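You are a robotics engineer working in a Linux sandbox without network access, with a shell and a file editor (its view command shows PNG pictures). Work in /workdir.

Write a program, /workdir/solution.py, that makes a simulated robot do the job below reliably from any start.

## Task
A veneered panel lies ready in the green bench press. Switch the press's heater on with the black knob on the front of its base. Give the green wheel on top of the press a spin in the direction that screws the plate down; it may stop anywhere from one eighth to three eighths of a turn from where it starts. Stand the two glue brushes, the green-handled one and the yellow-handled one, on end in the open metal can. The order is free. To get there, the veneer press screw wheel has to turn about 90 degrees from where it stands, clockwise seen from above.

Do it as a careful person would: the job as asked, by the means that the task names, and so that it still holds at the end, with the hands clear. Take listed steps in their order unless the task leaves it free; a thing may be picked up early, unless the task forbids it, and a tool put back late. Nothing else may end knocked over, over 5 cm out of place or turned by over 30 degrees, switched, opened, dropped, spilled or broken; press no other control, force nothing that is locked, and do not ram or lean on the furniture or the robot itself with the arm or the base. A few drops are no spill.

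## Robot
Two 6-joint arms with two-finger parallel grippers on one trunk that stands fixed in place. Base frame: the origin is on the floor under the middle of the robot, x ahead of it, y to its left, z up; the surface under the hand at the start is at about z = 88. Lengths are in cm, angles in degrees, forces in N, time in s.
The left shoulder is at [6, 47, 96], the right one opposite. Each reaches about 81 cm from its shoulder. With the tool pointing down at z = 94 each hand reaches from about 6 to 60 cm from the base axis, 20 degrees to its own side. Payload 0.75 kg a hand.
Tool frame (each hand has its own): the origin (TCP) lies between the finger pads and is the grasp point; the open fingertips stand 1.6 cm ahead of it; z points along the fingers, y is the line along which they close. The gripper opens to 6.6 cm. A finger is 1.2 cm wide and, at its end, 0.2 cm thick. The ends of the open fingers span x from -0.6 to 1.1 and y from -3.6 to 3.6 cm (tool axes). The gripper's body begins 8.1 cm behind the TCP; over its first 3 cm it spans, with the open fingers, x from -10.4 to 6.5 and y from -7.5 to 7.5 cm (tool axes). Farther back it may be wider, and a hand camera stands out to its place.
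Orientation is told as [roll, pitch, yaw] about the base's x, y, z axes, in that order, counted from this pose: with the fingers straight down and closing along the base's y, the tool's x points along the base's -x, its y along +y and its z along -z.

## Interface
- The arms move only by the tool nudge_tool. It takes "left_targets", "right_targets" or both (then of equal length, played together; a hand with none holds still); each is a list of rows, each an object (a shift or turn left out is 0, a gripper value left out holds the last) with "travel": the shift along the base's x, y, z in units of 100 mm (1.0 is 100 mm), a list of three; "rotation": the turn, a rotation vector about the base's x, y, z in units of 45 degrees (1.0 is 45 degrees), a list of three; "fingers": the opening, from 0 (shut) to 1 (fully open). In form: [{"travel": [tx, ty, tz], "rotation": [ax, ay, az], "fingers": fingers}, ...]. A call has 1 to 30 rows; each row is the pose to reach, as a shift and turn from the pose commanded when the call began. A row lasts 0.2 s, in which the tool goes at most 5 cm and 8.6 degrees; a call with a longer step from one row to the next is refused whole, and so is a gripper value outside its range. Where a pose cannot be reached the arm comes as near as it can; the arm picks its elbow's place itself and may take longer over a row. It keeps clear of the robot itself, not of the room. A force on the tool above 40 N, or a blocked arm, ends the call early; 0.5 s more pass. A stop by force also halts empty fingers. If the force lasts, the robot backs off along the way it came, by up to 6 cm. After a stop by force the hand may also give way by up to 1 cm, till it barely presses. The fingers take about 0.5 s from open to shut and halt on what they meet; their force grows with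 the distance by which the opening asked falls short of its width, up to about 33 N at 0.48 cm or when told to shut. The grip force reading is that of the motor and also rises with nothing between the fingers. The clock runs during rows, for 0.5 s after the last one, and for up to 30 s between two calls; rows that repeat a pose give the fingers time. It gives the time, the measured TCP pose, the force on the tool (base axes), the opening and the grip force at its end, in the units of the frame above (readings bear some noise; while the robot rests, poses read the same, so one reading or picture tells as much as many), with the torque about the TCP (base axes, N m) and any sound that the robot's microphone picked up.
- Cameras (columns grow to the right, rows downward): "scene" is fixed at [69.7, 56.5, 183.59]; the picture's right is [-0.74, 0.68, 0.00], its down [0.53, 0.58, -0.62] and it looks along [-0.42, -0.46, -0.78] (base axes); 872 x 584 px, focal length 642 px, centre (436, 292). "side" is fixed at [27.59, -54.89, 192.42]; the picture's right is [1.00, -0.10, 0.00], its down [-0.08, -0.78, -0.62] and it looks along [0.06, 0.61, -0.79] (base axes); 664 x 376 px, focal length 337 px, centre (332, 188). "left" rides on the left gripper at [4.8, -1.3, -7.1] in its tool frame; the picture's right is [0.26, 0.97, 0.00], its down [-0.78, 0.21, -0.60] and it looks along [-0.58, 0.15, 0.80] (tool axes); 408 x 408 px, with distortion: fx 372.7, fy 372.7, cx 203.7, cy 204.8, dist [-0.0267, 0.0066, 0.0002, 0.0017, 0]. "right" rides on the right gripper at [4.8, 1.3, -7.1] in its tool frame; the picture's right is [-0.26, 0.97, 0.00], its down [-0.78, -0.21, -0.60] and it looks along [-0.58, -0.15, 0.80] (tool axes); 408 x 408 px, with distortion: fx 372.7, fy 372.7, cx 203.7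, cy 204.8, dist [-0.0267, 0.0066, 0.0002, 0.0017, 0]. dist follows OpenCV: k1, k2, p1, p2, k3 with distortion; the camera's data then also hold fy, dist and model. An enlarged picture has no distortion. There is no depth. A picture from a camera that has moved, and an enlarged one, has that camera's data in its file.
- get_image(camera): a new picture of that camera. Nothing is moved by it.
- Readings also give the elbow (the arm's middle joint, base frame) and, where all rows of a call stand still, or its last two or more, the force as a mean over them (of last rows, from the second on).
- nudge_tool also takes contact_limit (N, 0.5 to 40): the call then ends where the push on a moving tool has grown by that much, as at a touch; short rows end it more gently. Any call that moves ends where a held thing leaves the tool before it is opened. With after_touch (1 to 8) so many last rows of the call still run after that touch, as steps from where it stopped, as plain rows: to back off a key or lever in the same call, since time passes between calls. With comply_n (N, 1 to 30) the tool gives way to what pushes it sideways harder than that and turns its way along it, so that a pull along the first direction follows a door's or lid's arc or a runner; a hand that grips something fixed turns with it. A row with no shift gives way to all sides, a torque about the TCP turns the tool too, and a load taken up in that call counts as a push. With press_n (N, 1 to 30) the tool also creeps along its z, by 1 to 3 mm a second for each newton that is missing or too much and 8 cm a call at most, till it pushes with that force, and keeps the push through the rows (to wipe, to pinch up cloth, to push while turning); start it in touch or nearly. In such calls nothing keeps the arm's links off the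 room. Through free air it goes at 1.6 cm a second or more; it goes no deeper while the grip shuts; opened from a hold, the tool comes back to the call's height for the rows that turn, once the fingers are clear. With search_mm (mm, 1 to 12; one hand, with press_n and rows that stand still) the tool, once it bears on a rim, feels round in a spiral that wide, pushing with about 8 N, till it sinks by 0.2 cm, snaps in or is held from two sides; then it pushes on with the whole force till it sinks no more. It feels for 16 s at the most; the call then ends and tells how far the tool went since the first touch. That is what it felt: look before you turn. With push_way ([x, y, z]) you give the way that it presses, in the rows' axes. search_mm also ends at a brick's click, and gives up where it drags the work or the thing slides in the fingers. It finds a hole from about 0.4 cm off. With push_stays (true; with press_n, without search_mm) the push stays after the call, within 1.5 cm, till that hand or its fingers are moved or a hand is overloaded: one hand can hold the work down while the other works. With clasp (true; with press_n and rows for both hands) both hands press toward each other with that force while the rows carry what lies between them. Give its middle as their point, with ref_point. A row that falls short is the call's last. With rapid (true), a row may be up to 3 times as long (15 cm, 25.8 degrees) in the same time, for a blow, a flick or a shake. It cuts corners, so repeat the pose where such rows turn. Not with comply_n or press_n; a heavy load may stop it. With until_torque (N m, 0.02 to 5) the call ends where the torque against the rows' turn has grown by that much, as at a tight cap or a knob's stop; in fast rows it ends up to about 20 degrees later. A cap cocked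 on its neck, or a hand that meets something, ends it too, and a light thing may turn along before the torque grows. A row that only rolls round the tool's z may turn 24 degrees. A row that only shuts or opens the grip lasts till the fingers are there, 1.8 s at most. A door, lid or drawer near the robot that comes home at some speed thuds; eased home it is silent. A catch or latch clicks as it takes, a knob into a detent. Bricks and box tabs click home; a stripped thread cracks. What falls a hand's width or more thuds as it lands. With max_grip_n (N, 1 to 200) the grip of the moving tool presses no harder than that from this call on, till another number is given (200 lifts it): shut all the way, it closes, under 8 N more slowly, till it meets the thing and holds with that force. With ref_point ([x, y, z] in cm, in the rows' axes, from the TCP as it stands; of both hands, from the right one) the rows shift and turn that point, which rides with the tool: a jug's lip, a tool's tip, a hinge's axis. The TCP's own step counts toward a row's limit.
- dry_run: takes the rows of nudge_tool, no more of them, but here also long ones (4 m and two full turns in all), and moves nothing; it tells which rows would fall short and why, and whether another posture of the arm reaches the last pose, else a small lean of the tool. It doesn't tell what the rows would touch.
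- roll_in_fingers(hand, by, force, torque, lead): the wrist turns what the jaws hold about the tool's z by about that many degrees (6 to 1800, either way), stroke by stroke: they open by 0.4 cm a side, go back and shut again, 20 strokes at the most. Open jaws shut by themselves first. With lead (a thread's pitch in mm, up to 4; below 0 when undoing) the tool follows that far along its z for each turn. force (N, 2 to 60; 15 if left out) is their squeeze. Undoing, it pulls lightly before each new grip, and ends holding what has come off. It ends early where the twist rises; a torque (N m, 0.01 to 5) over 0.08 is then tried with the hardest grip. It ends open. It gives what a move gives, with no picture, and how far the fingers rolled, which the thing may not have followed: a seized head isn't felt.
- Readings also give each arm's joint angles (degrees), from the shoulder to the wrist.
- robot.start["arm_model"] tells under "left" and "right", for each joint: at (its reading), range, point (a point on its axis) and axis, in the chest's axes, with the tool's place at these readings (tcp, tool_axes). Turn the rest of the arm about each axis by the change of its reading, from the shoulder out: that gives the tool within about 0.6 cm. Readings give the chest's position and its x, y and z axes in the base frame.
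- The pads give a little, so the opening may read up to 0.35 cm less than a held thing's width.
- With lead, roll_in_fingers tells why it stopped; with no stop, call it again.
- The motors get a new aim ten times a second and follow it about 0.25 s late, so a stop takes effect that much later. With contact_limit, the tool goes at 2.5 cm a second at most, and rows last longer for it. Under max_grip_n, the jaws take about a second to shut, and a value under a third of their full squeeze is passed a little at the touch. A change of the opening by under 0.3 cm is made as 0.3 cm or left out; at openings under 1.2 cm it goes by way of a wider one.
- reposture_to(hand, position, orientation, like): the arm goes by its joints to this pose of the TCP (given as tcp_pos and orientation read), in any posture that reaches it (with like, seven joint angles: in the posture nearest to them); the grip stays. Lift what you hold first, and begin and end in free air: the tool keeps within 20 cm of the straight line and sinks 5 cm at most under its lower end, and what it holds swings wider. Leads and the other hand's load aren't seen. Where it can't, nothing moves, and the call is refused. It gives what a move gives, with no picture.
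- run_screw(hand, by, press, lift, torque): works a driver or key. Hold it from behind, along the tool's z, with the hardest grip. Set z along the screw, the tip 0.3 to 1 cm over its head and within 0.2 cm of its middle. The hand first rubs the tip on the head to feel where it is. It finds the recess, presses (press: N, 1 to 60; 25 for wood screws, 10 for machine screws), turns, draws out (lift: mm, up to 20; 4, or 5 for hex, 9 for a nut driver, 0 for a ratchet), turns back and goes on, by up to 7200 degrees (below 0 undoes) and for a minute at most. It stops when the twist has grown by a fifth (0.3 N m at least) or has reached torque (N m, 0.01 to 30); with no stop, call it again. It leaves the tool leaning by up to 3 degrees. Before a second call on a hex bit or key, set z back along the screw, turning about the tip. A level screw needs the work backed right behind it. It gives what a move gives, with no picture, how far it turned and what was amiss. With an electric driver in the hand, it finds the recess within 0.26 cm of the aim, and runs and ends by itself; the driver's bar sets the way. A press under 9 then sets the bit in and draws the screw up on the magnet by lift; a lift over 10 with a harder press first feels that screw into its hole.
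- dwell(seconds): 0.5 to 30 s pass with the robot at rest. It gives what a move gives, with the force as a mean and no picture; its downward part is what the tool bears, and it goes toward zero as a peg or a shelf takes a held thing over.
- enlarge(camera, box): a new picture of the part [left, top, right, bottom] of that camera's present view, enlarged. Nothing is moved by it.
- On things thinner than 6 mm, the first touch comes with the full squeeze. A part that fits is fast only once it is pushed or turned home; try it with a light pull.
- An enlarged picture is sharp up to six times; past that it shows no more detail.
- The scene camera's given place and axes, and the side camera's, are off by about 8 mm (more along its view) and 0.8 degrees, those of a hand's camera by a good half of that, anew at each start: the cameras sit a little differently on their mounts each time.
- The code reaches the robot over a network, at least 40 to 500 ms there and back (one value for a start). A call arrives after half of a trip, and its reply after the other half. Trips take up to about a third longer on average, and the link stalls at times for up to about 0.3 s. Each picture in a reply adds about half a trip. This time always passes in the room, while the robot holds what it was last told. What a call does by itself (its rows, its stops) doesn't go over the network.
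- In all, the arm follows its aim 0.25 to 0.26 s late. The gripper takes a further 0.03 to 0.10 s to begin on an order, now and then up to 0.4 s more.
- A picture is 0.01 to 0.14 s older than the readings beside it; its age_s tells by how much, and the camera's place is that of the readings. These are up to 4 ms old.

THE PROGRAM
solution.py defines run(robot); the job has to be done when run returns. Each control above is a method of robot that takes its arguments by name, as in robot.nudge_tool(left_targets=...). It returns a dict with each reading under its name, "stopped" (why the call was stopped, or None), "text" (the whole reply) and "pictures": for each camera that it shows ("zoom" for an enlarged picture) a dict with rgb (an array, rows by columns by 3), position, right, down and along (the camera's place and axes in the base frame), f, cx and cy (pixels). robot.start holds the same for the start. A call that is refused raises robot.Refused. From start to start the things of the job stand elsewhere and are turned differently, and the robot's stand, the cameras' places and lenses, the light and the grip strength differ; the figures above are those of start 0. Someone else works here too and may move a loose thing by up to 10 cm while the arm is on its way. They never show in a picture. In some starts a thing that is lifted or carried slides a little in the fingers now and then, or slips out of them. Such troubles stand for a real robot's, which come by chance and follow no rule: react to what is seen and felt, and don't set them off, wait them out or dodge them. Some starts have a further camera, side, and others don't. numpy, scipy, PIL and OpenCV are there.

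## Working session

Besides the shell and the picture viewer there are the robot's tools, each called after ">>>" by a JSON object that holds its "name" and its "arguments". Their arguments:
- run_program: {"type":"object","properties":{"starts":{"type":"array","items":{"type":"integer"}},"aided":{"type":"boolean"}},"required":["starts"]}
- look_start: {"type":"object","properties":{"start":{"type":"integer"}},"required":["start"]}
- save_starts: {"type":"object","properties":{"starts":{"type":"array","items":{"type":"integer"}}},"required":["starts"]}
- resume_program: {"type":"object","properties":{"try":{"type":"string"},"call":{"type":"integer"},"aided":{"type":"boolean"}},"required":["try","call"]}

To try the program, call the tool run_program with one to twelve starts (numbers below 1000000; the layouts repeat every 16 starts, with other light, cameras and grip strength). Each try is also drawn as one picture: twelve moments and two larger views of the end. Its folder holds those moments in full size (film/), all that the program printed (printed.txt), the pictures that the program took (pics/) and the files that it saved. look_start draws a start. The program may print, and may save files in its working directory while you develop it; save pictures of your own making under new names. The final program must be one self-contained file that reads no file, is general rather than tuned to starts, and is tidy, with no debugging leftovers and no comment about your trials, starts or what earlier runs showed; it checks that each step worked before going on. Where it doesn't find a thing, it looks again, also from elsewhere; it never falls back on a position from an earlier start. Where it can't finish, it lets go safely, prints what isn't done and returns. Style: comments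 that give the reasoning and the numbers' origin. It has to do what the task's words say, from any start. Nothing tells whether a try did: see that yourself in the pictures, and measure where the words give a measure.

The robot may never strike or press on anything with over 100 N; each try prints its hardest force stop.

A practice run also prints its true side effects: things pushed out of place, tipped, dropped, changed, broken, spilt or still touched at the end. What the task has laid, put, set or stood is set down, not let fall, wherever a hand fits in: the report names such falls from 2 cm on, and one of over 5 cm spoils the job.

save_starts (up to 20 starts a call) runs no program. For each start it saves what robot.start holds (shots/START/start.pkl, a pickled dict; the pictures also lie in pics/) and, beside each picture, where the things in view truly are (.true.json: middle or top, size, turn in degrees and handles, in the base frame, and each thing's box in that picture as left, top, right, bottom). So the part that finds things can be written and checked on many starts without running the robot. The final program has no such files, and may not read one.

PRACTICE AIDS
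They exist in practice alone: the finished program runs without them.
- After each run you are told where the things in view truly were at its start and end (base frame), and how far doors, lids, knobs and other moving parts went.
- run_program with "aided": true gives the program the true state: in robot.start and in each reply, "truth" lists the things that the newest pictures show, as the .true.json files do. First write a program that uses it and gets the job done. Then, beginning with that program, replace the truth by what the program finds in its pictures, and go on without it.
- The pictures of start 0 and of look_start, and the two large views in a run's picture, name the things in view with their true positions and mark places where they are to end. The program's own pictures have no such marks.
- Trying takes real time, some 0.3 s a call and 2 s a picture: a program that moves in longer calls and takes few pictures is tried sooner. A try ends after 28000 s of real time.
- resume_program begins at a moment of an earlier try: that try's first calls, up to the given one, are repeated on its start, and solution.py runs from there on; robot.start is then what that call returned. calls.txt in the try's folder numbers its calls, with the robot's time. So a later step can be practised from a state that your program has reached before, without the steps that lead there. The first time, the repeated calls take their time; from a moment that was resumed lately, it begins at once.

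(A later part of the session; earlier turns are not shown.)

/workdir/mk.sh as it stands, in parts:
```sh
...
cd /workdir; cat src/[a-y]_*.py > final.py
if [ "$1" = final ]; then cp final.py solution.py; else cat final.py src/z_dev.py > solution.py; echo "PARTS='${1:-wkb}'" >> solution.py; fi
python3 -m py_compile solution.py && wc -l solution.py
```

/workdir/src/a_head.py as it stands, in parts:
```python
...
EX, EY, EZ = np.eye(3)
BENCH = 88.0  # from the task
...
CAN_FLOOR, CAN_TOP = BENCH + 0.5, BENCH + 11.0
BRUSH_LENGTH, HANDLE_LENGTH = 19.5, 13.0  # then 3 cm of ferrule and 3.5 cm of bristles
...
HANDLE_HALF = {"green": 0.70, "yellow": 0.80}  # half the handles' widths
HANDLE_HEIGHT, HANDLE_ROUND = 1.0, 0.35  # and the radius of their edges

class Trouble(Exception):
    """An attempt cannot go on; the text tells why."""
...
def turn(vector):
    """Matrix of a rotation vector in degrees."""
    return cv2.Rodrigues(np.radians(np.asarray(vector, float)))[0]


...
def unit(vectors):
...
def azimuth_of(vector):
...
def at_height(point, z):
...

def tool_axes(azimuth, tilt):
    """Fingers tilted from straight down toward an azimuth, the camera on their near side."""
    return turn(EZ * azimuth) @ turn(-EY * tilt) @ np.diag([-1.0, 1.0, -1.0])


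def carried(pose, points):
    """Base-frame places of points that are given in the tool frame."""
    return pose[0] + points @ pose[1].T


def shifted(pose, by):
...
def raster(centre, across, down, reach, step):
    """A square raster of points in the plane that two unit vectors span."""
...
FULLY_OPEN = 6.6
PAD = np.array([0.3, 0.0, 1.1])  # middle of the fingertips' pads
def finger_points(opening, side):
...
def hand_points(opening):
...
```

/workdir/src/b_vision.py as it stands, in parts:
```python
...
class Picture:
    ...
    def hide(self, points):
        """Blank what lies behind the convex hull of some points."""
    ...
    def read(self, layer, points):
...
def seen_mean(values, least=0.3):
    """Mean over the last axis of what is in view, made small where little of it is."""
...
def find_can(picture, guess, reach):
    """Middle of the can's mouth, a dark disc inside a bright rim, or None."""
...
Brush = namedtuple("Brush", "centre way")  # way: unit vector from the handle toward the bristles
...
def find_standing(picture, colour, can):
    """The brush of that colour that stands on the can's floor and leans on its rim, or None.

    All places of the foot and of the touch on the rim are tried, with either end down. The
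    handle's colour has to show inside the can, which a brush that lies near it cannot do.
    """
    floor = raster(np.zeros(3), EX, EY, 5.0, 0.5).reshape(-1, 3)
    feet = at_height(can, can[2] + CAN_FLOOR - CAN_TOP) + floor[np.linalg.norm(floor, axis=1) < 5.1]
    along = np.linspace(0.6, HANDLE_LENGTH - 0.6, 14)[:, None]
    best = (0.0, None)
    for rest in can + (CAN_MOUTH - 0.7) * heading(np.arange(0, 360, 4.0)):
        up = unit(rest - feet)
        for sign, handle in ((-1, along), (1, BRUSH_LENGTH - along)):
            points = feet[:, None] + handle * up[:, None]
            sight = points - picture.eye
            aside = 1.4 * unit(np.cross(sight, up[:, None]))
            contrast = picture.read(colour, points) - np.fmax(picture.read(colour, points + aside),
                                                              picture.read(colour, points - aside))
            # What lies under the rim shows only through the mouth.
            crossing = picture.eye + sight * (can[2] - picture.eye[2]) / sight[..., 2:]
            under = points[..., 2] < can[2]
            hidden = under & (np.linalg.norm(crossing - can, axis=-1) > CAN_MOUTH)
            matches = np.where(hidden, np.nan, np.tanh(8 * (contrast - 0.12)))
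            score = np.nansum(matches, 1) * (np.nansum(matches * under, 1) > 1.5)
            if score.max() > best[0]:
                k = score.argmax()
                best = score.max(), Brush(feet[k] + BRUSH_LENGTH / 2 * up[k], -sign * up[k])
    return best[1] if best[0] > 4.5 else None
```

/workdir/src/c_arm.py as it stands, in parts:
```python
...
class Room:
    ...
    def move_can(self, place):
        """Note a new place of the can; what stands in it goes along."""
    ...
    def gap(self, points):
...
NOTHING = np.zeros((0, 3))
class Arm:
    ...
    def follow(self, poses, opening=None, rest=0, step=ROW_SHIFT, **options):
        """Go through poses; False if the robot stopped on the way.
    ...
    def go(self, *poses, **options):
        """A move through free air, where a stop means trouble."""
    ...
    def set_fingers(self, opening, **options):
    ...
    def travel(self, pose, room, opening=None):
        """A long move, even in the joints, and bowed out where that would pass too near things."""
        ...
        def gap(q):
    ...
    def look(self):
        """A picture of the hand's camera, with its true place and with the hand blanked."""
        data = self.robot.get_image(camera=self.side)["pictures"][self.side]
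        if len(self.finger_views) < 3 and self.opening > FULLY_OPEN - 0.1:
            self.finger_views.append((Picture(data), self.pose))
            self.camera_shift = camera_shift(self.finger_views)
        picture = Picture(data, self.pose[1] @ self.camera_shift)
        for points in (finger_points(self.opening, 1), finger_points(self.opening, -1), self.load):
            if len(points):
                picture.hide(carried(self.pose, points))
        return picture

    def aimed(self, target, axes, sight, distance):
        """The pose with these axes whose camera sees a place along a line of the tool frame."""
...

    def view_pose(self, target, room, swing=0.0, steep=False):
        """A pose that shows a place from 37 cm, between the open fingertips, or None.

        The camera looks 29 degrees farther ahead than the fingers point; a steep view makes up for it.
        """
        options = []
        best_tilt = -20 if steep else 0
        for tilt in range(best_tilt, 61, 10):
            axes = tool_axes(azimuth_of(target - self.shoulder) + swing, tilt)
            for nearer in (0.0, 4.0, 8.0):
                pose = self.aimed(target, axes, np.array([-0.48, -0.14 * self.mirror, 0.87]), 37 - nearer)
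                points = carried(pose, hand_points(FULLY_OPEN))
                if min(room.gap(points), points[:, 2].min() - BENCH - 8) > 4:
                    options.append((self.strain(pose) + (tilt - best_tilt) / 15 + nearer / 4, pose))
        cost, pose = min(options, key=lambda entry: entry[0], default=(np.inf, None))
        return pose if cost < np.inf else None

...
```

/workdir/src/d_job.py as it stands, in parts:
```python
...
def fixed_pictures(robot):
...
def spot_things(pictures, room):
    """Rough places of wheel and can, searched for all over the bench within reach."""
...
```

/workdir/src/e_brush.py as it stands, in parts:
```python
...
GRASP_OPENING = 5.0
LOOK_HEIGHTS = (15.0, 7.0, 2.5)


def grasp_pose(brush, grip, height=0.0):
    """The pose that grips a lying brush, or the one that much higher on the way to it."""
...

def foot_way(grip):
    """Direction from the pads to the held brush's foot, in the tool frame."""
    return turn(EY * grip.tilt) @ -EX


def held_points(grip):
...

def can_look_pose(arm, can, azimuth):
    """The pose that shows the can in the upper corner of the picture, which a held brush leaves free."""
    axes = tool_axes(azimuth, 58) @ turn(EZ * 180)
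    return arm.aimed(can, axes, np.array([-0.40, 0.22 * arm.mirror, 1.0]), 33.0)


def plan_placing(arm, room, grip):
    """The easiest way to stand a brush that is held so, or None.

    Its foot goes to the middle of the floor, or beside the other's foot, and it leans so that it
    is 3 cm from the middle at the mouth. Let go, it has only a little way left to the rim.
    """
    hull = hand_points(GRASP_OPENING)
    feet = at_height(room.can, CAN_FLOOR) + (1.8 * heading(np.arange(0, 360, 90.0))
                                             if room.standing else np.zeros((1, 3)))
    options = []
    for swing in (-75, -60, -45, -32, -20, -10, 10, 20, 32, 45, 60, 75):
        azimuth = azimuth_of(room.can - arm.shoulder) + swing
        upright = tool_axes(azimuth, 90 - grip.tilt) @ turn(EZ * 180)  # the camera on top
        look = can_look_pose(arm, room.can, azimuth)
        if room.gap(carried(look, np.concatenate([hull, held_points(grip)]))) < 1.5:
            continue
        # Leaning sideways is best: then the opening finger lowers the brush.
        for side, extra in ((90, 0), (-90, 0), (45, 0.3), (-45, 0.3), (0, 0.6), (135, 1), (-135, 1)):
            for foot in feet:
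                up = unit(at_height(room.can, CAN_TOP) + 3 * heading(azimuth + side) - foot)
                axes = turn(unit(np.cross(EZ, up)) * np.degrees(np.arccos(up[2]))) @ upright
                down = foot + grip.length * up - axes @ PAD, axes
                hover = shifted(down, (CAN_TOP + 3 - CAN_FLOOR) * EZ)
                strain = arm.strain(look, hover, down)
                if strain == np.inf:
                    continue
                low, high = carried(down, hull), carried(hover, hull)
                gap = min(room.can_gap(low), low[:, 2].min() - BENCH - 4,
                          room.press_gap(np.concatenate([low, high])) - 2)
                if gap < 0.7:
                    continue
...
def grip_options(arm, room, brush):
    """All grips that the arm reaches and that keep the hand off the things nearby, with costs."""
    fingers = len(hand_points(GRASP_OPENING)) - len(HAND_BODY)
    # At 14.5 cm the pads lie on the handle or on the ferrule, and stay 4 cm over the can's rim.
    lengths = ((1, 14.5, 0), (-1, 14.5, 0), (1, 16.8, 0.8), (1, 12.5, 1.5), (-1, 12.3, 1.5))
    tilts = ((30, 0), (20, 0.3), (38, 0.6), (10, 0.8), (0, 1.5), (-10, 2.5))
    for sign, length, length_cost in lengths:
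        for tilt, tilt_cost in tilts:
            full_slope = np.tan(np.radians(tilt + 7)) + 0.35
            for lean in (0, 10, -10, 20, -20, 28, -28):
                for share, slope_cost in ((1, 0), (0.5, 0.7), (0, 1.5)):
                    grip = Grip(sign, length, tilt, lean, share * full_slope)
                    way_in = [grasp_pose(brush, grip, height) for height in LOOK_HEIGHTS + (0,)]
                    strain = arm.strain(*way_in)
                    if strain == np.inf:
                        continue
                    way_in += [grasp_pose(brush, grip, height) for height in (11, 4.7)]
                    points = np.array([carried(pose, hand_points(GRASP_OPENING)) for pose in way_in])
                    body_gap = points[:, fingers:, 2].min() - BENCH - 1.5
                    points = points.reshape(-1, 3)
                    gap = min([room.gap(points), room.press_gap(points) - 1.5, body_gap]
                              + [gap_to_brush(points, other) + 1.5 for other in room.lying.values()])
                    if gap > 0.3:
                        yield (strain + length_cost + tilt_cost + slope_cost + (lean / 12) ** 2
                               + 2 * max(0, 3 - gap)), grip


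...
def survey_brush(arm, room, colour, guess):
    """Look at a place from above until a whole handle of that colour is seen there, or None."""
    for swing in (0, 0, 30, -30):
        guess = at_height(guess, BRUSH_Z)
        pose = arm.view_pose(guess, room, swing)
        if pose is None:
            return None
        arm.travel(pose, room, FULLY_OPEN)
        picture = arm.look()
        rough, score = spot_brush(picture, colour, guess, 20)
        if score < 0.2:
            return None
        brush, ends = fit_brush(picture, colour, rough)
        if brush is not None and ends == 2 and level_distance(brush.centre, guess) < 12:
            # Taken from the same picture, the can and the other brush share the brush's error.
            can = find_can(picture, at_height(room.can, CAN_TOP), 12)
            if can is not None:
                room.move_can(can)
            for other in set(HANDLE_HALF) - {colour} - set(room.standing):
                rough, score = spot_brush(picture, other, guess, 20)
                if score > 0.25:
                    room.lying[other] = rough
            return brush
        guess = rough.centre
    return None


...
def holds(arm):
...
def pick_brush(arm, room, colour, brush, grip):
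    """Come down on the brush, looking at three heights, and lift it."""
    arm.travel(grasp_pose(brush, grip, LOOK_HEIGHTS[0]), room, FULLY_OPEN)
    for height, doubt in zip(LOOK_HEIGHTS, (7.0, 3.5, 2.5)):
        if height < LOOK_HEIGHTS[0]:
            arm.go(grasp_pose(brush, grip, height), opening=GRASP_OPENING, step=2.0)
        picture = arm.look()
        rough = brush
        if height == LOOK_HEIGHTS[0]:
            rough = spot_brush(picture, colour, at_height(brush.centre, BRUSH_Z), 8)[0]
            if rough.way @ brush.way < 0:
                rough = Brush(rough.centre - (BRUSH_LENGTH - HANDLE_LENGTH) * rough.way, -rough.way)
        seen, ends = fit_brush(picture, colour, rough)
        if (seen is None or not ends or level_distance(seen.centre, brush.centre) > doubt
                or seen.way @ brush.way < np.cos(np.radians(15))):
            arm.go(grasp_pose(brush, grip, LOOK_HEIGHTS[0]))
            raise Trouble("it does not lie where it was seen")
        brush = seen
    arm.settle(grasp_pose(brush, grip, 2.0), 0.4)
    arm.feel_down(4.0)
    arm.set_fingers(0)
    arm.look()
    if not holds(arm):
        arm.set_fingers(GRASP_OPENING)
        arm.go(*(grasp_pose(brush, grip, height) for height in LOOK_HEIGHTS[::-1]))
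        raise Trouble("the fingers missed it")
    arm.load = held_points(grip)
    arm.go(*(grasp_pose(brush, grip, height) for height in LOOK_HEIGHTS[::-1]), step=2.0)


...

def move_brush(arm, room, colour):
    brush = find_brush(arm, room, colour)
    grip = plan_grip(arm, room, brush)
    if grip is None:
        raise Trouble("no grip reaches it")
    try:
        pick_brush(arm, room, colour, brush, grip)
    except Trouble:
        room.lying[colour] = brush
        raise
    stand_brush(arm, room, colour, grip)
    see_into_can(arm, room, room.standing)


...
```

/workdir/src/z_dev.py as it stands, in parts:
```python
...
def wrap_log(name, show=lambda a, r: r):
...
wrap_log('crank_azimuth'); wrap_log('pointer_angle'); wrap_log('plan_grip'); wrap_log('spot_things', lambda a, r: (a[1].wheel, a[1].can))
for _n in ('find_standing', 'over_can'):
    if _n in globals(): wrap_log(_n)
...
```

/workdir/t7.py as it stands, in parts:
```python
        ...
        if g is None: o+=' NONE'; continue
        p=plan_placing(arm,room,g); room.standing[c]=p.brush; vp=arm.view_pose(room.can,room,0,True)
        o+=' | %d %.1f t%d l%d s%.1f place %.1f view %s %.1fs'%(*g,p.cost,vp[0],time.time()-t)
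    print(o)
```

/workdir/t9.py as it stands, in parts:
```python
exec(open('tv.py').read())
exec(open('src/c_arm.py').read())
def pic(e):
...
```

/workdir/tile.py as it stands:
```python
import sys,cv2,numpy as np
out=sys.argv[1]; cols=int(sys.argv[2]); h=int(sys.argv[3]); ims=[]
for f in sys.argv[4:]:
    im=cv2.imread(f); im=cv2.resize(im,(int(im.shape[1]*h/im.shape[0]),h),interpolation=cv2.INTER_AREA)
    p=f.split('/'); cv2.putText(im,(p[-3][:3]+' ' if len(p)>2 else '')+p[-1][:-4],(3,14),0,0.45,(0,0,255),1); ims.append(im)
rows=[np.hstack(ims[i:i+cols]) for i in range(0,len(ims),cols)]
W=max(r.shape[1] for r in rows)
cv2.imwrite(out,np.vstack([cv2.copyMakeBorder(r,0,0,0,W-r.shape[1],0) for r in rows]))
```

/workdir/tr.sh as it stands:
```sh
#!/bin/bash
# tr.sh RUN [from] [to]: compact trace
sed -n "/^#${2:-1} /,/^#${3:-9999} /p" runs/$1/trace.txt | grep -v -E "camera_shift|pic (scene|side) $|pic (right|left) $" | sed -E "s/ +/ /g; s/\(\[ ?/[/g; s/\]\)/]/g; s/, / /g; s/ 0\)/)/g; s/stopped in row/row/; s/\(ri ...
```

```bash
cd /workdir && python3 - <<'EOF'
s=open('src/c_arm.py').read()
s=s.replace('''        for points in (finger_points(self.opening, 1), finger_points(self.opening, -1), self.load):
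            if len(points):
                picture.hide(carried(self.pose, points))
''','''        for side in (1, -1):
            picture.hide(carried(self.pose, finger_points(self.opening, side)))
''').replace("with its true place and with the hand blanked","with its true place and with the fingers blanked")
a=s.index('    def view_pose(')
s=s[:a]+'''    def view_pose(self, target, room, views):
        """The easiest free pose that shows a place between the open fingertips, or None.

        views are the tool's axes to choose from, the best first.
        """
        options = []
        for rank, axes in enumerate(views):
            for nearer in (0.0, 4.0, 8.0):
                pose = self.aimed(target, axes, np.array([-0.48, -0.14 * self.mirror, 0.87]), 37 - nearer)
                points = carried(pose, hand_points(FULLY_OPEN))
                if min(room.gap(points), points[:, 2].min() - BENCH - 8) > 4:
                    options.append((self.strain(pose) + 0.7 * rank + nearer / 4, pose))
        cost, pose = min(options, key=lambda entry: entry[0], default=(np.inf, None))
        return pose if cost < np.inf else None

    def feel_down(self, depth):
        """Creep down until the hand bears on something; False if it finds nothing that deep.

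        The joints' friction would set off a stop on force, whereas pressing leaves it out.
        """
        start = self.pose[0][2]
        while start - self.pose[0][2] < depth:
            before = self.pose[0][2]
            self.follow([self.pose], rest=7, press_n=6, push_way=[0, 0, -1])
            if before - self.pose[0][2] < 0.2:
                return True
        return False


'''
open('src/c_arm.py','w').write(s)

s=open('src/a_head.py').read()
s=s.replace('''def tool_axes(azimuth, tilt):
    """Fingers tilted from straight down toward an azimuth, the camera on their near side."""
    return turn(EZ * azimuth) @ turn(-EY * tilt) @ np.diag([-1.0, 1.0, -1.0])
''','''def tool_axes(azimuth, tilt):
    """Fingers tilted from straight down toward an azimuth, the camera on their near side."""
    return turn(EZ * azimuth) @ turn(-EY * tilt) @ np.diag([-1.0, 1.0, -1.0])


def overhand_axes(azimuth, tilt):
    """The same with the camera on the far side, which is on top of tilted fingers."""
    return tool_axes(azimuth, tilt) @ turn(EZ * 180)
''')
s=s.replace('''HANDLE_HEIGHT, HANDLE_ROUND =''','''HANDLE_LEVEL = {"green": 0.15, "yellow": 0.7}  # a handle's layer is above this, wood's is below
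HANDLE_HEIGHT, HANDLE_ROUND =''')
open('src/a_head.py','w').write(s)

s=open('src/b_vision.py').read()
s=s.replace('''            contrast = picture.read(colour, points) - np.fmax(picture.read(colour, points + aside),
                                                              picture.read(colour, points - aside))
''','''            flanks = np.fmax(picture.read(colour, points + aside), picture.read(colour, points - aside))
            excess = picture.read(colour, points) - np.fmax(flanks + 0.12, HANDLE_LEVEL[colour])
''').replace("np.tanh(8 * (contrast - 0.12))","np.tanh(8 * excess)")
open('src/b_vision.py','w').write(s)

s=open('src/e_brush.py').read()
a=s.index('def can_look_pose('); b=s.index('def plan_placing(')
s=s[:a]+'''def can_look_pose(arm, can, azimuth, grip):
    """A pose with the can in the upper corner of the picture, which a held brush leaves free."""
    place, axes = arm.aimed(can, overhand_axes(azimuth, 56), np.array([-0.4, 0.22 * arm.mirror, 1.0]), 33)
    lowest = carried((place, axes), held_points(grip))[:, 2].min()
    return place + max(0.0, CAN_TOP + 3 - lowest) * EZ, axes


'''+s[b:]
s=s.replace("upright = tool_axes(azimuth, 90 - grip.tilt) @ turn(EZ * 180)  # the camera on top","upright = overhand_axes(azimuth, 90 - grip.tilt)")
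s=s.replace("can_look_pose(arm, room.can, azimuth)","can_look_pose(arm, room.can, azimuth, grip)").replace("(CAN_TOP + 3 - CAN_FLOOR) * EZ","(CAN_TOP + 4 - CAN_FLOOR) * EZ")
s=s.replace("(1, 16.8, 0.8)","(1, 16.5, 0.8)")
s=s.replace('''def foot_way(grip):''','''def lift_pose(brush, grip, height):
    """Straight up from the grip, so that a brush that slips falls back to where it lay."""
    return grasp_pose(brush, grip._replace(slope=0), height)


def foot_way(grip):''')
s=s.replace('''                    strain = arm.strain(*way_in)
''','''                    way_in += [lift_pose(brush, grip, height) for height in (7, LIFT)]
                    strain = arm.strain(*way_in)
''').replace("LOOK_HEIGHTS = (15.0, 7.0, 2.5)\n","LOOK_HEIGHTS, LIFT = (15.0, 7.0, 2.5), 13.0\n")
s=s.replace("        pose = arm.view_pose(guess, room, swing)\n","        azimuth = azimuth_of(guess - arm.shoulder) + swing\n        pose = arm.view_pose(guess, room, [tool_axes(azimuth, tilt) for tilt in range(0, 61, 10)])\n")
a=s.index('    arm.feel_down(4.0)'); b=s.index('def move_brush(')
s=s[:a]+'''    # The lower of the wide open fingers touches first, so the hand sinks again as they narrow.
    arm.feel_down(5.0)
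    arm.set_fingers(2.6)
    arm.feel_down(1.5)
    arm.set_fingers(0)
    arm.look()
    if not holds(arm):
        arm.set_fingers(GRASP_OPENING)
        arm.go(lift_pose(brush, grip, LIFT))
        raise Trouble("the fingers missed it")
    arm.load = held_points(grip)
    arm.go(lift_pose(brush, grip, LIFT), step=1.5)
    look_past_brush(arm, colour, grip)


def look_past_brush(arm, colour, grip):
    """A picture with the held brush blanked, and the grip with the tilt that it has now.

    The brush can only swing between the pads. The camera looks along it, so the place where the
    handle's colour ends tells the angle, however the brush has slid lengthwise.
    """
    if not holds(arm):
        raise Trouble("it slipped out of the fingers")
    picture = arm.look()
    tilts = grip.tilt + np.arange(-45.0, 40.0)
    end = np.array([grip.length - (BRUSH_LENGTH - HANDLE_LENGTH) * (grip.sign > 0), 0, HANDLE_HEIGHT / 2])
    points = np.array([PAD - turn(EY * tilt) @ end for tilt in tilts])
    across = picture.read(colour, carried(arm.pose, points + np.linspace(-0.4, 0.4, 5)[:, None, None] * EY))
    shows = np.fmax.reduce(np.sign(across - HANDLE_LEVEL[colour]), 0)
    steps = [seen_mean(shows[k:k + 6], 1.0) - seen_mean(shows[k - 4:k], 1.0) for k in range(4, len(tilts) - 6)]
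    if max(steps) > 1.4:
        grip = grip._replace(tilt=tilts[4 + np.argmax(steps)] - 0.5)
    arm.load = held_points(grip)
    picture.hide(carried(arm.pose, arm.load))
    return picture, grip


def over_can(picture, can):
    """Whether the grey inside of the can shows where its mouth should be, and not the warm wood."""
    warm = picture.read("warm", raster(can, EX, EY, 3.5, 0.25)).ravel()
    return seen_mean(np.sign(0.3 - warm), 0.03) > 0.2


def let_go(arm, up):
    """Lower the brush onto the rim with the opening finger, then draw back from it."""
    place, axes = arm.pose
    for opening in (2.4, 3.6, 5.0, FULLY_OPEN):
        arm.set_fingers(opening)
    arm.load = NOTHING
    arm.look()
    place = place + 2.5 * axes[:, 1] * (axes[:, 1] @ unit(at_height(up, 0)))
    arm.follow([(place, axes)], step=0.8)
    arm.follow([(place - 7 * axes[:, 2], axes), (place - 7 * axes[:, 2] + 9 * EZ, axes)], step=2.0)


def stand_brush(arm, room, colour, grip):
    """Carry the held brush to the can and stand it in there."""
    for _ in range(5):
        placing = plan_placing(arm, room, grip)
        if placing is None:
            raise Trouble("the can is out of reach")
        arm.travel(placing.look, room)
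        planned = grip
        picture, grip = look_past_brush(arm, colour, grip)
        can = find_can(picture, room.can, 12)
        if can is None:
            spot_things(fixed_pictures(arm.robot), room)
            continue
        shift = at_height(can - room.can, 0)
        room.move_can(can)
        if np.linalg.norm(shift) > 4 or abs(grip.tilt - planned.tilt) > 6:
            continue
        hover, down = shifted(placing.hover, shift), shifted(placing.down, shift)
        arm.go((at_height((arm.pose[0] + hover[0]) / 2, max(arm.pose[0][2], hover[0][2]) + 1), arm.pose[1]), hover)
        picture, grip = look_past_brush(arm, colour, grip)
        if abs(grip.tilt - planned.tilt) > 9 or not over_can(picture, can):
            continue
        arm.go(shifted(down, 3.5 * EZ), step=1.0)
        arm.feel_down(7.0)
        over_can(look_past_brush(arm, colour, grip)[0], at_height(can, CAN_FLOOR))
        let_go(arm, -grip.sign * placing.brush.way)
        room.standing[colour] = Brush(placing.brush.centre + shift, placing.brush.way)
        return
    raise Trouble("it cannot be brought over the can")


def see_into_can(arm, room, expected):
    """Note which brushes stand in the can; look from other sides while an expected one is missing."""
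    seen = {}
    for swing in (20, -20, 50, -50):
        azimuth = azimuth_of(room.can - arm.shoulder) + swing
        pose = arm.view_pose(room.can, room, [overhand_axes(azimuth, tilt) for tilt in (40, 50, 60, 70)])
        if pose is None:
            continue
        arm.travel(pose, room, FULLY_OPEN)
        picture = arm.look()
        can = find_can(picture, room.can, 12)
        if can is None:
            continue
        room.move_can(can)
        for colour in set(HANDLE_HALF) - set(seen):
            brush = find_standing(picture, colour, can)
            if brush is not None:
                seen[colour] = Brush(brush.centre + room.can - can, brush.way)
        if set(expected) <= set(seen):
            break
    room.standing = seen


'''+s[b:]
s=s.replace("find_can(picture, at_height(room.can, CAN_TOP), 12)","find_can(picture, room.can, 12)")
s=s.replace("* 3:","* 4:")
open('src/e_brush.py','w').write(s)
s=open('src/z_dev.py').read()
s=s.replace("for _n in","wrap_log('look_past_brush', lambda a, r: (a[2].tilt, r[1].tilt))\nfor _n in")
open('src/z_dev.py','w').write(s)
s=open('t7.py').read()
s=s.replace("arm.view_pose(room.can,room,0,True)","arm.view_pose(room.can,room,[overhand_axes(azimuth_of(room.can-arm.shoulder)+20,t) for t in (40,50,60,70)])").replace("view %s %.1fs'%(*g,p.cost,vp[0],","view %d %.1fs'%(*g,p.cost,np.degrees(np.arccos(-vp[1][2,2])),")
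open('t7.py','w').write(s)
EOF
./mk.sh b; python3 t7.py | cut -d'|' -f2-
```

```text
1353 solution.py
 -1 14.5 t30 l0 s1.1 place 1.1 view 50 0.7s | -1 14.5 t30 l0 s1.1 place 2.2 view 50 1.6s
 -1 14.5 t30 l0 s1.1 place 1.1 view 59 0.5s | 1 14.5 t30 l0 s1.1 place 3.1 view 59 1.7s
 1 16.5 t20 l20 s0.9 place 0.5 view 59 0.7s | 1 14.5 t20 l0 s0.9 place 2.4 view 59 1.5s
 -1 14.5 t30 l0 s1.1 place 1.0 view 50 0.7s | -1 14.5 t30 l0 s1.1 place 2.1 view 50 1.3s
 1 14.5 t0 l-10 s0.0 place 1.2 view 40 0.6s | 1 16.5 t30 l0 s1.1 place 2.1 view 40 2.0s
 -1 14.5 t20 l10 s0.9 place 1.0 view 59 0.7s | 1 16.5 t30 l0 s1.1 place 2.3 view 59 1.7s
 -1 14.5 t38 l0 s1.3 place 1.1 view 50 0.6s | 1 14.5 t30 l0 s1.1 place 2.2 view 50 2.2s
 -1 14.5 t30 l0 s1.1 place 1.0 view 50 0.5s | 1 14.5 t30 l0 s1.1 place 3.2 view 50 1.8s
 1 16.5 t30 l10 s1.1 place 0.4 view 40 0.7s | 1 14.5 t20 l-10 s0.9 place 2.2 view 40 2.0s
 1 14.5 t20 l-10 s0.9 place 1.0 view 50 0.6s | 1 14.5 t30 l0 s1.1 place 2.1 view 50 2.0s
 1 14.5 t30 l0 s1.1 place 1.1 view 50 0.7s | -1 14.5 t30 l0 s1.1 place 2.2 view 50 1.3s
 -1 14.5 t30 l0 s1.1 place 1.2 view 59 0.7s | 1 14.5 t20 l0 s0.9 place 3.0 view 59 1.1s
 1 14.5 t20 l-10 s0.9 place 1.2 view 50 0.7s | 1 16.5 t30 l0 s1.1 place 2.1 view 50 1.9s
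 1 14.5 t30 l0 s1.1 place 1.0 view 50 0.7s | 1 14.5 t20 l-10 s0.4 place 2.6 view 50 2.0s
 -1 14.5 t30 l0 s1.1 place 1.0 view 50 0.9s | 1 16.5 t30 l0 s1.1 place 2.2 view 50 2.2s
 1 14.5 t30 l0 s1.1 place 1.0 view 40 1.0s | -1 14.5 t20 l0 s0.9 place 2.1 view 40 1.8s
```

>>> {"name": "run_program", "arguments": {"starts": [0,4,6,9], "aided": true}}

```text
start 0: the program ran to its end; ended at 125 s after 67 calls; force stops 0; side effects: none; picture: runs/016_start0/film.png
truly, at the start (base frame, cm): veneer press heater switch middle [46.8, 36.0, 91.6], turned to -0.0 degrees (shut 0.0, open 90.0); veneer press screw wheel middle [62.7, 23.0, 122.3], turned to 0.0 degrees (shut 0.0, open 1800.0); glue brush middle [33.9, -11.6, 88.6], turned 105.0 degrees; boiler can middle [45.0, -8.0, 93.5], turned 0.0 degrees; hide glue brush middle [35.7, -27.2, 88.6], turned 7.0 degrees; glue rag middle [35.3, -44.7, 88.3], its own corners [[26.9, -52.5, 88.4], [42.6, -53.0, 88.3], [43.4, -37.3, 88.3], [27.7, -36.8, 88.4]], 100% lying open; brad tacker trigger middle [60.8, -67.0, 104.3], slid to -0.0 (shut 0.0, open 0.4); veneer press platen middle [63.0, 23.0, 103.2], slid to 0.0 (shut 0.0, open 4.0); brad tacker safety nose middle [57.6, -67.0, 89.1], slid to -0.0 (shut 0.0, open 0.4); tack cloth middle [36.2, 73.3, 80.3], its own corners [[28.6, 63.9, 80.4], [45.2, 65.7, 80.4], [43.6, 82.3, 80.3], [27.0, 80.5, 80.4]], 100% lying open
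truly, at the end (base frame, cm): veneer press heater switch middle [46.8, 36.0, 91.6], turned to -0.0 degrees (shut 0.0, open 90.0); veneer press screw wheel middle [62.7, 23.0, 122.3], turned to 0.0 degrees (shut 0.0, open 1800.0); glue brush middle [33.7, -3.5, 88.6], turned 105.0 degrees; boiler can middle [45.0, -8.0, 93.5], turned 0.0 degrees; hide glue brush middle [49.4, -7.7, 97.8], turned -176.0 degrees; glue rag middle [35.3, -44.7, 88.3], its own corners [[26.9, -52.5, 88.4], [42.6, -53.0, 88.3], [43.4, -37.3, 88.3], [27.7, -36.8, 88.4]], 100% lying open; brad tacker trigger middle [60.8, -67.0, 104.3], slid to -0.0 (shut 0.0, open 0.4); brad tacker safety nose middle [57.6, -67.0, 89.1], slid to -0.0 (shut 0.0, open 0.4); veneer press platen middle [63.0, 23.0, 103.2], slid to 0.0 (shut 0.0, open 4.0); tack cloth middle [36.2, 73.3, 80.3], its own corners [[28.6, 63.9, 80.4], [45.2, 65.7, 80.4], [43.6, 82.3, 80.3], [27.0, 80.5, 80.4]], 100% lying open; sander battery middle [41.0, -88.0, 101.0], turned -90.0 degrees
truly, parts that move: veneer press heater switch turns from 0 (shut) to 90 (open) degrees: -0 at the start, -0 to -0 on the way, -0 at the end; veneer press screw wheel turns from 0 (shut) to 1800 (open) degrees: 0 at the start, 0 to 0 on the way, 0 at the end; brad tacker trigger slides from 0 (shut) to 4 (open) mm: -0 at the start, -0 to -0 on the way, -0 at the end; veneer press platen slides from 0 (shut) to 40 (open) mm: 0 at the start, 0 to 0 on the way, 0 at the end; brad tacker safety nose slides from 0 (shut) to 4 (open) mm: -0 at the start, -0 to -0 on the way, -0 at the end
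green it does not lie where it was seen
green it does not lie where it was seen
green it does not lie where it was seen
green it does not lie where it was seen

start 4: the program ran to its end; ended at 330 s after 205 calls; force stops 0; side effects: none; picture: runs/016_start4/film.png
truly, at the start (base frame, cm): veneer press heater switch middle [46.8, 36.0, 91.6], turned to -0.0 degrees (shut 0.0, open 90.0); veneer press screw wheel middle [62.7, 23.0, 122.3], turned to 0.0 degrees (shut 0.0, open 1800.0); glue brush middle [45.3, -19.0, 88.6], turned 0.0 degrees; boiler can middle [35.7, -8.0, 93.5], turned 169.0 degrees; hide glue brush middle [38.7, -24.4, 88.6], turned 171.0 degrees; glue rag middle [35.3, -44.7, 88.3], its own corners [[26.9, -52.5, 88.4], [42.6, -53.0, 88.3], [43.4, -37.3, 88.3], [27.7, -36.8, 88.4]], 100% lying open; brad tacker trigger middle [60.8, -67.0, 104.3], slid to -0.0 (shut 0.0, open 0.4); veneer press platen middle [63.0, 23.0, 103.2], slid to 0.0 (shut 0.0, open 4.0); brad tacker safety nose middle [57.6, -67.0, 89.1], slid to -0.0 (shut 0.0, open 0.4); tack cloth middle [36.2, 73.3, 80.3], its own corners [[28.6, 63.9, 80.4], [45.2, 65.7, 80.4], [43.6, 82.3, 80.3], [27.0, 80.5, 80.4]], 100% lying open; sander battery middle [41.0, -88.0, 101.0], turned -90.0 degrees
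truly, at the end (base frame, cm): veneer press heater switch middle [46.8, 36.0, 91.6], turned to -0.0 degrees (shut 0.0, open 90.0); veneer press screw wheel middle [62.7, 23.0, 122.3], turned to 0.0 degrees (shut 0.0, open 1800.0); glue brush middle [31.5, -8.2, 98.1], turned 30.0 degrees; boiler can middle [35.7, -8.0, 93.5], turned 169.0 degrees; hide glue brush middle [33.8, -4.4, 97.8], turned 130.0 degrees; glue rag middle [35.3, -44.7, 88.3], its own corners [[26.9, -52.5, 88.4], [42.6, -53.0, 88.3], [43.4, -37.3, 88.3], [27.7, -36.8, 88.4]], 100% lying open; brad tacker trigger middle [60.8, -67.0, 104.3], slid to -0.0 (shut 0.0, open 0.4); veneer press platen middle [63.0, 23.0, 103.2], slid to 0.0 (shut 0.0, open 4.0); brad tacker safety nose middle [57.6, -67.0, 89.1], slid to -0.0 (shut 0.0, open 0.4); tack cloth middle [36.2, 73.3, 80.3], its own corners [[28.6, 63.9, 80.4], [45.2, 65.7, 80.4], [43.6, 82.3, 80.3], [27.0, 80.5, 80.4]], 100% lying open; sander battery middle [41.0, -88.0, 101.0], turned -90.0 degrees
truly, parts that move: veneer press heater switch turns from 0 (shut) to 90 (open) degrees: -0 at the start, -0 to -0 on the way, -0 at the end; veneer press screw wheel turns from 0 (shut) to 1800 (open) degrees: 0 at the start, 0 to 0 on the way, 0 at the end; brad tacker trigger slides from 0 (shut) to 4 (open) mm: -0 at the start, -0 to -0 on the way, -0 at the end; veneer press platen slides from 0 (shut) to 40 (open) mm: 0 at the start, 0 to 0 on the way, 0 at the end; brad tacker safety nose slides from 0 (shut) to 4 (open) mm: -0 at the start, -0 to -0 on the way, -0 at the end; clamp cupboard door turns from 0 (shut) to 100 (open) degrees: 0 at the start, 0 to 0 on the way, 0 at the end
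green the can is out of reach
green it cannot be brought over the can
green it cannot be brought over the can

start 6: the program ran to its end; ended at 176 s after 81 calls; force stops 0; side effects: none; picture: runs/016_start6/film.png
truly, at the start (base frame, cm): veneer press heater switch middle [51.8, 31.0, 91.6], turned to -0.0 degrees (shut 0.0, open 90.0); veneer press screw wheel middle [67.7, 18.0, 122.3], turned to 0.0 degrees (shut 0.0, open 1800.0); glue brush middle [50.3, -24.0, 88.6], turned 0.0 degrees; boiler can middle [47.8, -13.3, 93.5], turned 0.0 degrees; hide glue brush middle [41.7, -32.8, 88.6], turned 160.0 degrees; glue rag middle [40.3, -49.7, 88.3], its own corners [[31.9, -57.5, 88.4], [47.6, -58.0, 88.3], [48.4, -42.3, 88.3], [32.7, -41.8, 88.4]], 100% lying open; tack cloth middle [41.2, 68.3, 80.3], its own corners [[33.6, 58.9, 80.4], [50.2, 60.7, 80.4], [48.6, 77.3, 80.3], [32.0, 75.5, 80.4]], 100% lying open
truly, at the end (base frame, cm): veneer press heater switch middle [51.8, 31.0, 91.6], turned to -0.0 degrees (shut 0.0, open 90.0); veneer press screw wheel middle [67.7, 18.0, 122.3], turned to 0.0 degrees (shut 0.0, open 1800.0); glue brush middle [45.7, -12.3, 96.4], turned -59.0 degrees; boiler can middle [47.6, -13.6, 93.5], turned -4.0 degrees; hide glue brush middle [47.3, -11.4, 96.1], turned 118.0 degrees; glue rag middle [40.3, -49.7, 88.3], its own corners [[31.9, -57.5, 88.4], [47.6, -58.0, 88.3], [48.4, -42.3, 88.3], [32.7, -41.8, 88.4]], 100% lying open; tack cloth middle [41.2, 68.3, 80.3], its own corners [[33.6, 58.9, 80.4], [50.2, 60.7, 80.4], [48.6, 77.3, 80.3], [32.0, 75.5, 80.4]], 100% lying open
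truly, parts that move: veneer press heater switch turns from 0 (shut) to 90 (open) degrees: -0 at the start, -0 to -0 on the way, -0 at the end; veneer press screw wheel turns from 0 (shut) to 1800 (open) degrees: 0 at the start, 0 to 0 on the way, 0 at the end; veneer press platen slides from 0 (shut) to 40 (open) mm: 0 at the start, 0 to 0 on the way, 0 at the end; clamp cupboard door turns from 0 (shut) to 100 (open) degrees: 0 at the start, 0 to 0 on the way, 0 at the end

start 9: the program ran to its end; ended at 179 s after 114 calls; force stops 0; side effects: none; picture: runs/016_start9/film.png
truly, at the start (base frame, cm): veneer press heater switch middle [56.8, 36.0, 91.6], turned to -0.0 degrees (shut 0.0, open 90.0); veneer press screw wheel middle [72.7, 23.0, 122.3], turned to 0.0 degrees (shut 0.0, open 1800.0); glue brush middle [55.5, -14.4, 88.6], turned -85.0 degrees; boiler can middle [41.1, -9.3, 93.5], turned -1.0 degrees; hide glue brush middle [45.0, -32.6, 88.6], turned 177.0 degrees; glue rag middle [45.3, -44.7, 88.3], its own corners [[36.9, -52.5, 88.4], [52.6, -53.0, 88.3], [53.4, -37.3, 88.3], [37.7, -36.8, 88.4]], 100% lying open
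truly, at the end (base frame, cm): veneer press heater switch middle [56.8, 36.0, 91.6], turned to -0.0 degrees (shut 0.0, open 90.0); veneer press screw wheel middle [72.7, 23.0, 122.3], turned to 0.0 degrees (shut 0.0, open 1800.0); glue brush middle [42.6, -10.6, 96.2], turned -53.0 degrees; boiler can middle [40.7, -9.3, 93.5], turned 4.0 degrees; hide glue brush middle [38.0, -9.7, 96.4], turned 158.0 degrees; glue rag middle [45.3, -44.7, 88.3], its own corners [[36.9, -52.5, 88.4], [52.6, -53.0, 88.3], [53.4, -37.3, 88.3], [37.7, -36.8, 88.4]], 100% lying open
truly, parts that move: veneer press heater switch turns from 0 (shut) to 90 (open) degrees: -0 at the start, -0 to -0 on the way, -0 at the end; veneer press screw wheel turns from 0 (shut) to 1800 (open) degrees: 0 at the start, 0 to 0 on the way, 0 at the end; brad tacker trigger slides from 0 (shut) to 4 (open) mm: -0 at the start, -0 to -0 on the way, -0 at the end; brad tacker safety nose slides from 0 (shut) to 4 (open) mm: -0 at the start, -0 to -0 on the way, -0 at the end; veneer press platen slides from 0 (shut) to 40 (open) mm: 0 at the start, 0 to 0 on the way, 0 at the end
green it does not lie where it was seen
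green the fingers missed it
```

```bash
cd /workdir && W=150 ./tr.sh 016_start0 7 45 | grep -v -E "travel|settle" | sed -E "s/ \('b.*//; s/ q \[.*\]//"
```

```text
 spot_brush green -> ([35.57 -13.41 88.6 ] -76 0.68)
 fit_brush green -> ([36.04 -12.96 87.8 ] [0.24 -0.97 0.02]) (2))| x [0.17 1.42 0.01] on 44/44
 find_can -> [46.57 -9.27 99.01]| x [-3.28 -2.1 ] on 72/72
 spot_brush yellow -> ([37.54 -28.48 88.6 ] -176 0.65)
 plan_grip -> Grip(sign=-1 length=14.5 tilt=30 lean=0 slope=(1.1035540501027943))
 spot_brush green -> ([34.33 -15.02 88.6 ] -76 0.42)
 fit_brush green -> ([33.87 -13.84 88.12] [0.25 -0.96 0.08]) (2))| x [0.77 4.56 0.01] on 44/44
#11 pick_brush r t16 n6 p [ 36.48 -23.84 96.24] F [6 1 5] w 5.00 
 fit_brush green -> ([33.67 -13.46 88.14] [0.26 -0.96 0.08]) (2))| x [ 0.35 -0.11 0. ] on 44/44
#13 pick_brush r t18 n4 p [ 35.02 -18.16 92.37] F [2 0 7] w 5.00 
#14 pic right [('g' [33.7 -3.5 88.6] 105.0)
 fit_brush green -> ([33.29 -5.25 87.7 ] [0.26 -0.96 0.06]) (2))| x [ 0.11 -0.99 -0.03] on 43/44
#15 pick_brush r t20 n6 p [ 38.49 -31.15 102.98] F [ 0 1 -9] w 5.00 
TROUBLE it does not lie where it was seen
 spot_brush yellow -> ([37.2  -28.81 88.6 ] -176 0.61)
 fit_brush yellow -> ([36.87 -29.18 89.03] [-1.  -0.09 -0.01]) (2))| x [ 1.16 -0.79 0.01] on 44/44
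 find_can -> [46.58 -9.6 98.21]| x [-3.71 -1.08] on 54/54
 spot_brush green -> ([37.97 -14.4  88.6 ] -64 0.06)
 plan_grip -> Grip(sign=-1 length=14.5 tilt=20 lean=0 slope=(0.8595254494944288))
 spot_brush yellow -> ([38.33 -27.7  88.6 ] -176 0.39)
 fit_brush yellow -> ([36.5  -28.23 90. ] [-0.99 -0.1  -0.03]) (2))| x [ 1.68 -1.8 0.02] on 44/44
#20 pick_brush r t29 n6 p [ 27.68 -29.21 98.54] F [-1 1 6] w 5.00 
 fit_brush yellow -> ([36.41 -27.78 88.91] [-0.99 -0.12 -0.04]) (2))| x [ 0.96 -0.22 0.01] on 44/44
#22 pick_brush r t30 n4 p [ 31.42 -28.38 92.29] F [-1 0 7] w 5.00 
 fit_brush yellow -> ([36.46 -27.33 88.31] [-0.99 -0.13 -0.05]) (2))| x [ 0.72 -0.66 0.02] on 44/44
#25 feel_down r t34 n8 p [ 31.94 -27.94 89.88] F [0 1 9] w 5.00 press_n=6 
#26 feel_down r t36 n8 p [ 31.96 -27.93 89.87] F [-2 2 16] w 5.00 press_n=6 
#27 set_fingers r t37 n3 p [ 32.06 -28.55 89.79] F [-2 -7 18] w 2.77 
#28 feel_down r t39 n8 p [ 32.04 -28.57 89.79] F [-2 -8 7] w 2.74 press_n=6 
#29 set_fingers r t41 n3 p [ 31.92 -28.36 89.79] F [ 0 -3 6] w 1.70 
#30 pic right [('g' [33.7 -3.5 88.6] 105.0)
#31 pick_brush r t43 n9 p [ 31.63 -27.64 101.04] F [ 2 1 -10] w 1.70 
#32 pic right [('g' [33.7 -3.5 88.6] 105.0)
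 look_past_brush yellow -> (20 (32.5))
#34 pic right [('g' [33.7 -3.5 88.6] 105.0)
 look_past_brush yellow -> (20 (23.5))
 find_can -> [45.85 -8.04 99.66]| x [-1.42 -2.54] on 47/47
#35 stand_brush r t51 n6 p [ 48.33 -7.38 117.32] F [-13 -17 -11] w 1.66 
#36 pic right [('g' [33.7 -3.5 88.6] 105.0)
 look_past_brush yellow -> ((23.5) (24.0))
 over_can -> True
#37 stand_brush r t54 n11 p [ 48.9 -7.32 105.49] F [ 8 13 4] w 1.66 
#38 feel_down r t56 n8 p [ 48.86 -7.55 103.79] F [4 7 6] w 1.66 press_n=6 
#39 feel_down r t58 n8 p [ 48.93 -7.6 102.58] F [4 5 9] w 1.66 press_n=6 
#40 feel_down r t61 n8 p [ 49.01 -7.56 102.52] F [ 4 8 11] w 1.66 press_n=6 
#41 pic right [('g' [33.7 -3.5 88.6] 105.0)
 look_past_brush yellow -> ((24.0) (21.5))
 over_can -> True
#42 set_fingers r t63 n3 p [ 49.02 -7.55 102.53] F [2 3 2] w 2.37 
#43 set_fingers r t64 n3 p [ 49.02 -7.56 102.53] F [3 4 1] w 3.59 
#44 set_fingers r t66 n3 p [ 48.97 -7.51 102.45] F [-2 -4 -2] w 5.00 
#45 set_fingers r t68 n3 p [ 48.98 -7.52 102.47] F [1 1 0] w 6.59 
```

```bash
cd /workdir && W=150 ./tr.sh 016_start4 7 205 | grep -E "plan_grip|look_past|find_can|TROUBLE|over_can|STOP|standing|pic.*'g' \[[0-9. -]* (9[0-9]|1[0-9][0-9])\.[0-9]\]" | sed -E "s/ \('b.*//; s/ q \[.*\]//; s/\| x.* on/ on/" | head -70
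```

```text
 find_can -> None on 9/33
 plan_grip -> Grip(sign=1 length=14.5 tilt=0 lean=-10 slope=(0.0))
#24 pic right [('g' [45.2 -20.8 100.0] -2.0 4)
 look_past_brush green -> (0 (-7.5))
#27 pic right [('g' [35.2 -27.1 113.3] 111.0 53)
 look_past_brush green -> (0 (-7.5))
 find_can -> [ 36.08 -7. 101.4 ] on 39/47
TROUBLE the can is out of reach
 find_can -> [ 34.87 -7.25 100.07] on 41/41
 plan_grip -> Grip(sign=1 length=14.5 tilt=20 lean=10 slope=(0.8595254494944288))
 look_past_brush yellow -> (20 (36.5))
 look_past_brush yellow -> (20 (24.5))
 find_can -> [34.12 -8.3 96.69] on 47/47
 look_past_brush yellow -> ((24.5) (25.0))
 over_can -> True
 look_past_brush yellow -> ((25.0) (24.5))
 over_can -> False
 find_can -> [ 34.41 -6.92 100.51] on 69/72
 find_standing green -> None
 find_standing yellow -> [31.92 -2.54 99.74] [0.05 0.01 -1. ])
 find_can -> [33.87 -8.25 98.07] on 66/72
 plan_grip -> Grip(sign=-1 length=14.5 tilt=20 lean=0 slope=(0.8595254494944288))
#87 pic right [('g' [16.2 -20.9 97.0] 73.0 177)
 look_past_brush green -> (20 (17.5))
#89 pic right [('g' [32.8 -25.9 110.6] -71.0 112)
 look_past_brush green -> (20 (17.5))
 find_can -> None on 19/47
#90 pic scene [('g' [32.8 -25.9 110.7] -71.0 112)
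#93 pic right [('g' [33.9 -25.6 110.5] -69.0 110)
 look_past_brush green -> ((17.5) (17.0))
 find_can -> None on 14/36
#97 pic right [('g' [34.0 -25.5 110.1] -70.0 110)
 look_past_brush green -> ((17.0) (17.5))
 find_can -> None on 10/30
#101 pic right [('g' [34.0 -25.5 110.1] -71.0 110)
 look_past_brush green -> ((17.5) (17.0))
 find_can -> None on 9/32
#102 pic scene [('g' [34.0 -25.5 110.0] -71.0 110)
 look_past_brush green -> ((17.0) (17.5))
 find_can -> None on 12/33
TROUBLE it cannot be brought over the can
 find_can -> [34.22 -7.82 98.81] on 68/72
 plan_grip -> Grip(sign=-1 length=14.5 tilt=30 lean=0 slope=(1.1035540501027943))
#129 pic right [('g' [25.5 -20.0 106.3] 9.0 3)
 look_past_brush green -> (30 30)
#131 pic right [('g' [34.6 -28.8 111.5] -82.0 82)
 look_past_brush green -> (30 30)
 find_can -> None on 5/36
#133 pic side [('g' [34.7 -28.8 111.5] -82.0 82)
#135 pic right [('g' [35.3 -28.8 110.8] -86.0 83)
 look_past_brush green -> (30 30)
 find_can -> None on 13/43
#139 pic right [('g' [35.5 -28.8 110.8] -79.0 83)
 look_past_brush green -> (30 30)
 find_can -> None on 12/40
#140 pic scene [('g' [35.5 -28.8 110.7] -79.0 83)
#143 pic right [('g' [35.5 -28.8 110.7] -80.0 83)
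 look_past_brush green -> (30 30)
 find_can -> None on 12/38
#145 pic side [('g' [35.5 -28.8 110.6] -80.0 83)
#147 pic right [('g' [35.5 -28.9 110.6] -81.0 83)
 look_past_brush green -> (30 30)
 find_can -> None on 12/36
#148 pic scene [('g' [35.5 -28.9 110.5] -81.0 83)
TROUBLE it cannot be brought over the can
 find_can -> [34.3 -7.72 99.04] on 68/72
 plan_grip -> Grip(sign=-1 length=14.5 tilt=20 lean=0 slope=(0.8595254494944288))
#171 pic right [('g' [26.5 -21.5 100.8] -27.0 3)
 look_past_brush green -> (20 (22.5))
#173 pic right [('g' [32.7 -25.0 111.3] -78.0 75)
```

```bash
cd /workdir && grep -E "^#(32|34) " runs/016_start0/trace.txt | cut -c1-200; W=150 ./tr.sh 016_start0 52 67 | grep -E "plan_grip|_brush |TROUBLE|find_can"| sed -E "s/ q \[.*\]//"; cd runs/016_start4; python3 ../../tile.py ../../my/t.png 5 280 fit027.jpg fit089.jpg fit131.jpg fit173.jpg $(ls ../016_start0/fit*.jpg | tail -6)
```

```text
#32 pic right [('g' [33.7 -3.5 88.6] 105.0 0) ('b' [45.0 -8.0 93.5] 0.0 0) ('h' [35.4 -26.9 99.9] 8.0 2)]
#34 pic right [('g' [33.7 -3.5 88.6] 105.0 0) ('b' [45.0 -8.0 93.5] 0.0 0) ('h' [30.6 -4.9 113.6] -172.0 73)]
 spot_brush green -> ([35.53 -5.72 88.6 ] -76 0.68)
 fit_brush green -> ([35.94 -4.92 87.51] [0.23 -0.97 0.04]) (2))| x [-0.46 2.45 0.01] on 44/44
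 find_can -> [46.59 -9.3 98.92]| x [-3.28 -2.39] on 69/72
 plan_grip -> Grip(sign=1 length=14.5 tilt=10 lean=20 slope=(0.0))
 spot_brush green -> ([35.43 -5.17 88.6 ] -76 0.39)
 fit_brush green -> (None (1))| x [0.03 0.16 0.01] on 18/18
#56 pick_brush r t96 n1 p [ 29.34 -1.58 102.63] F [-3 -8 0] w 6.59 
TROUBLE it does not lie where it was seen
 spot_brush green -> ([35.13 -5.17 88.6 ] -76 0.69)
 fit_brush green -> ([35.64 -4.66 87.73] [0.23 -0.97 0.03]) (2))| x [-0.44 1.88 0.01] on 44/44
 find_can -> [46.07 -9.17 99.31]| x [-2.27 -2.18] on 32/32
 plan_grip -> Grip(sign=1 length=14.5 tilt=10 lean=20 slope=(0.0))
 spot_brush green -> ([35.42 -5.21 88.6 ] -76 0.38)
 fit_brush green -> (None (1))| x [-0.02 0.1 0.01] on 17/17
#61 pick_brush r t108 n1 p [ 29.18 -1.17 103.05] F [1 6 8] w 6.59 
TROUBLE it does not lie where it was seen
 spot_brush green -> ([35.12 -5.21 88.6 ] -76 0.69)
 fit_brush green -> ([35.64 -4.66 87.77] [0.23 -0.97 0.03]) (2))| x [-0.42 1.85 0.01] on 44/44
 find_can -> [46.14 -9.13 99.27]| x [-2.23 -2.3 ] on 32/32
 plan_grip -> Grip(sign=1 length=14.5 tilt=10 lean=20 slope=(0.0))
 spot_brush green -> ([34.83 -4.92 88.6 ] -76 0.39)
 fit_brush green -> (None (1))| x [-0.08 0.17 0.01] on 18/18
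#66 pick_brush r t121 n1 p [ 29.12 -1.24 103.23] F [1 5 8] w 6.59 
TROUBLE it does not lie where it was seen
```

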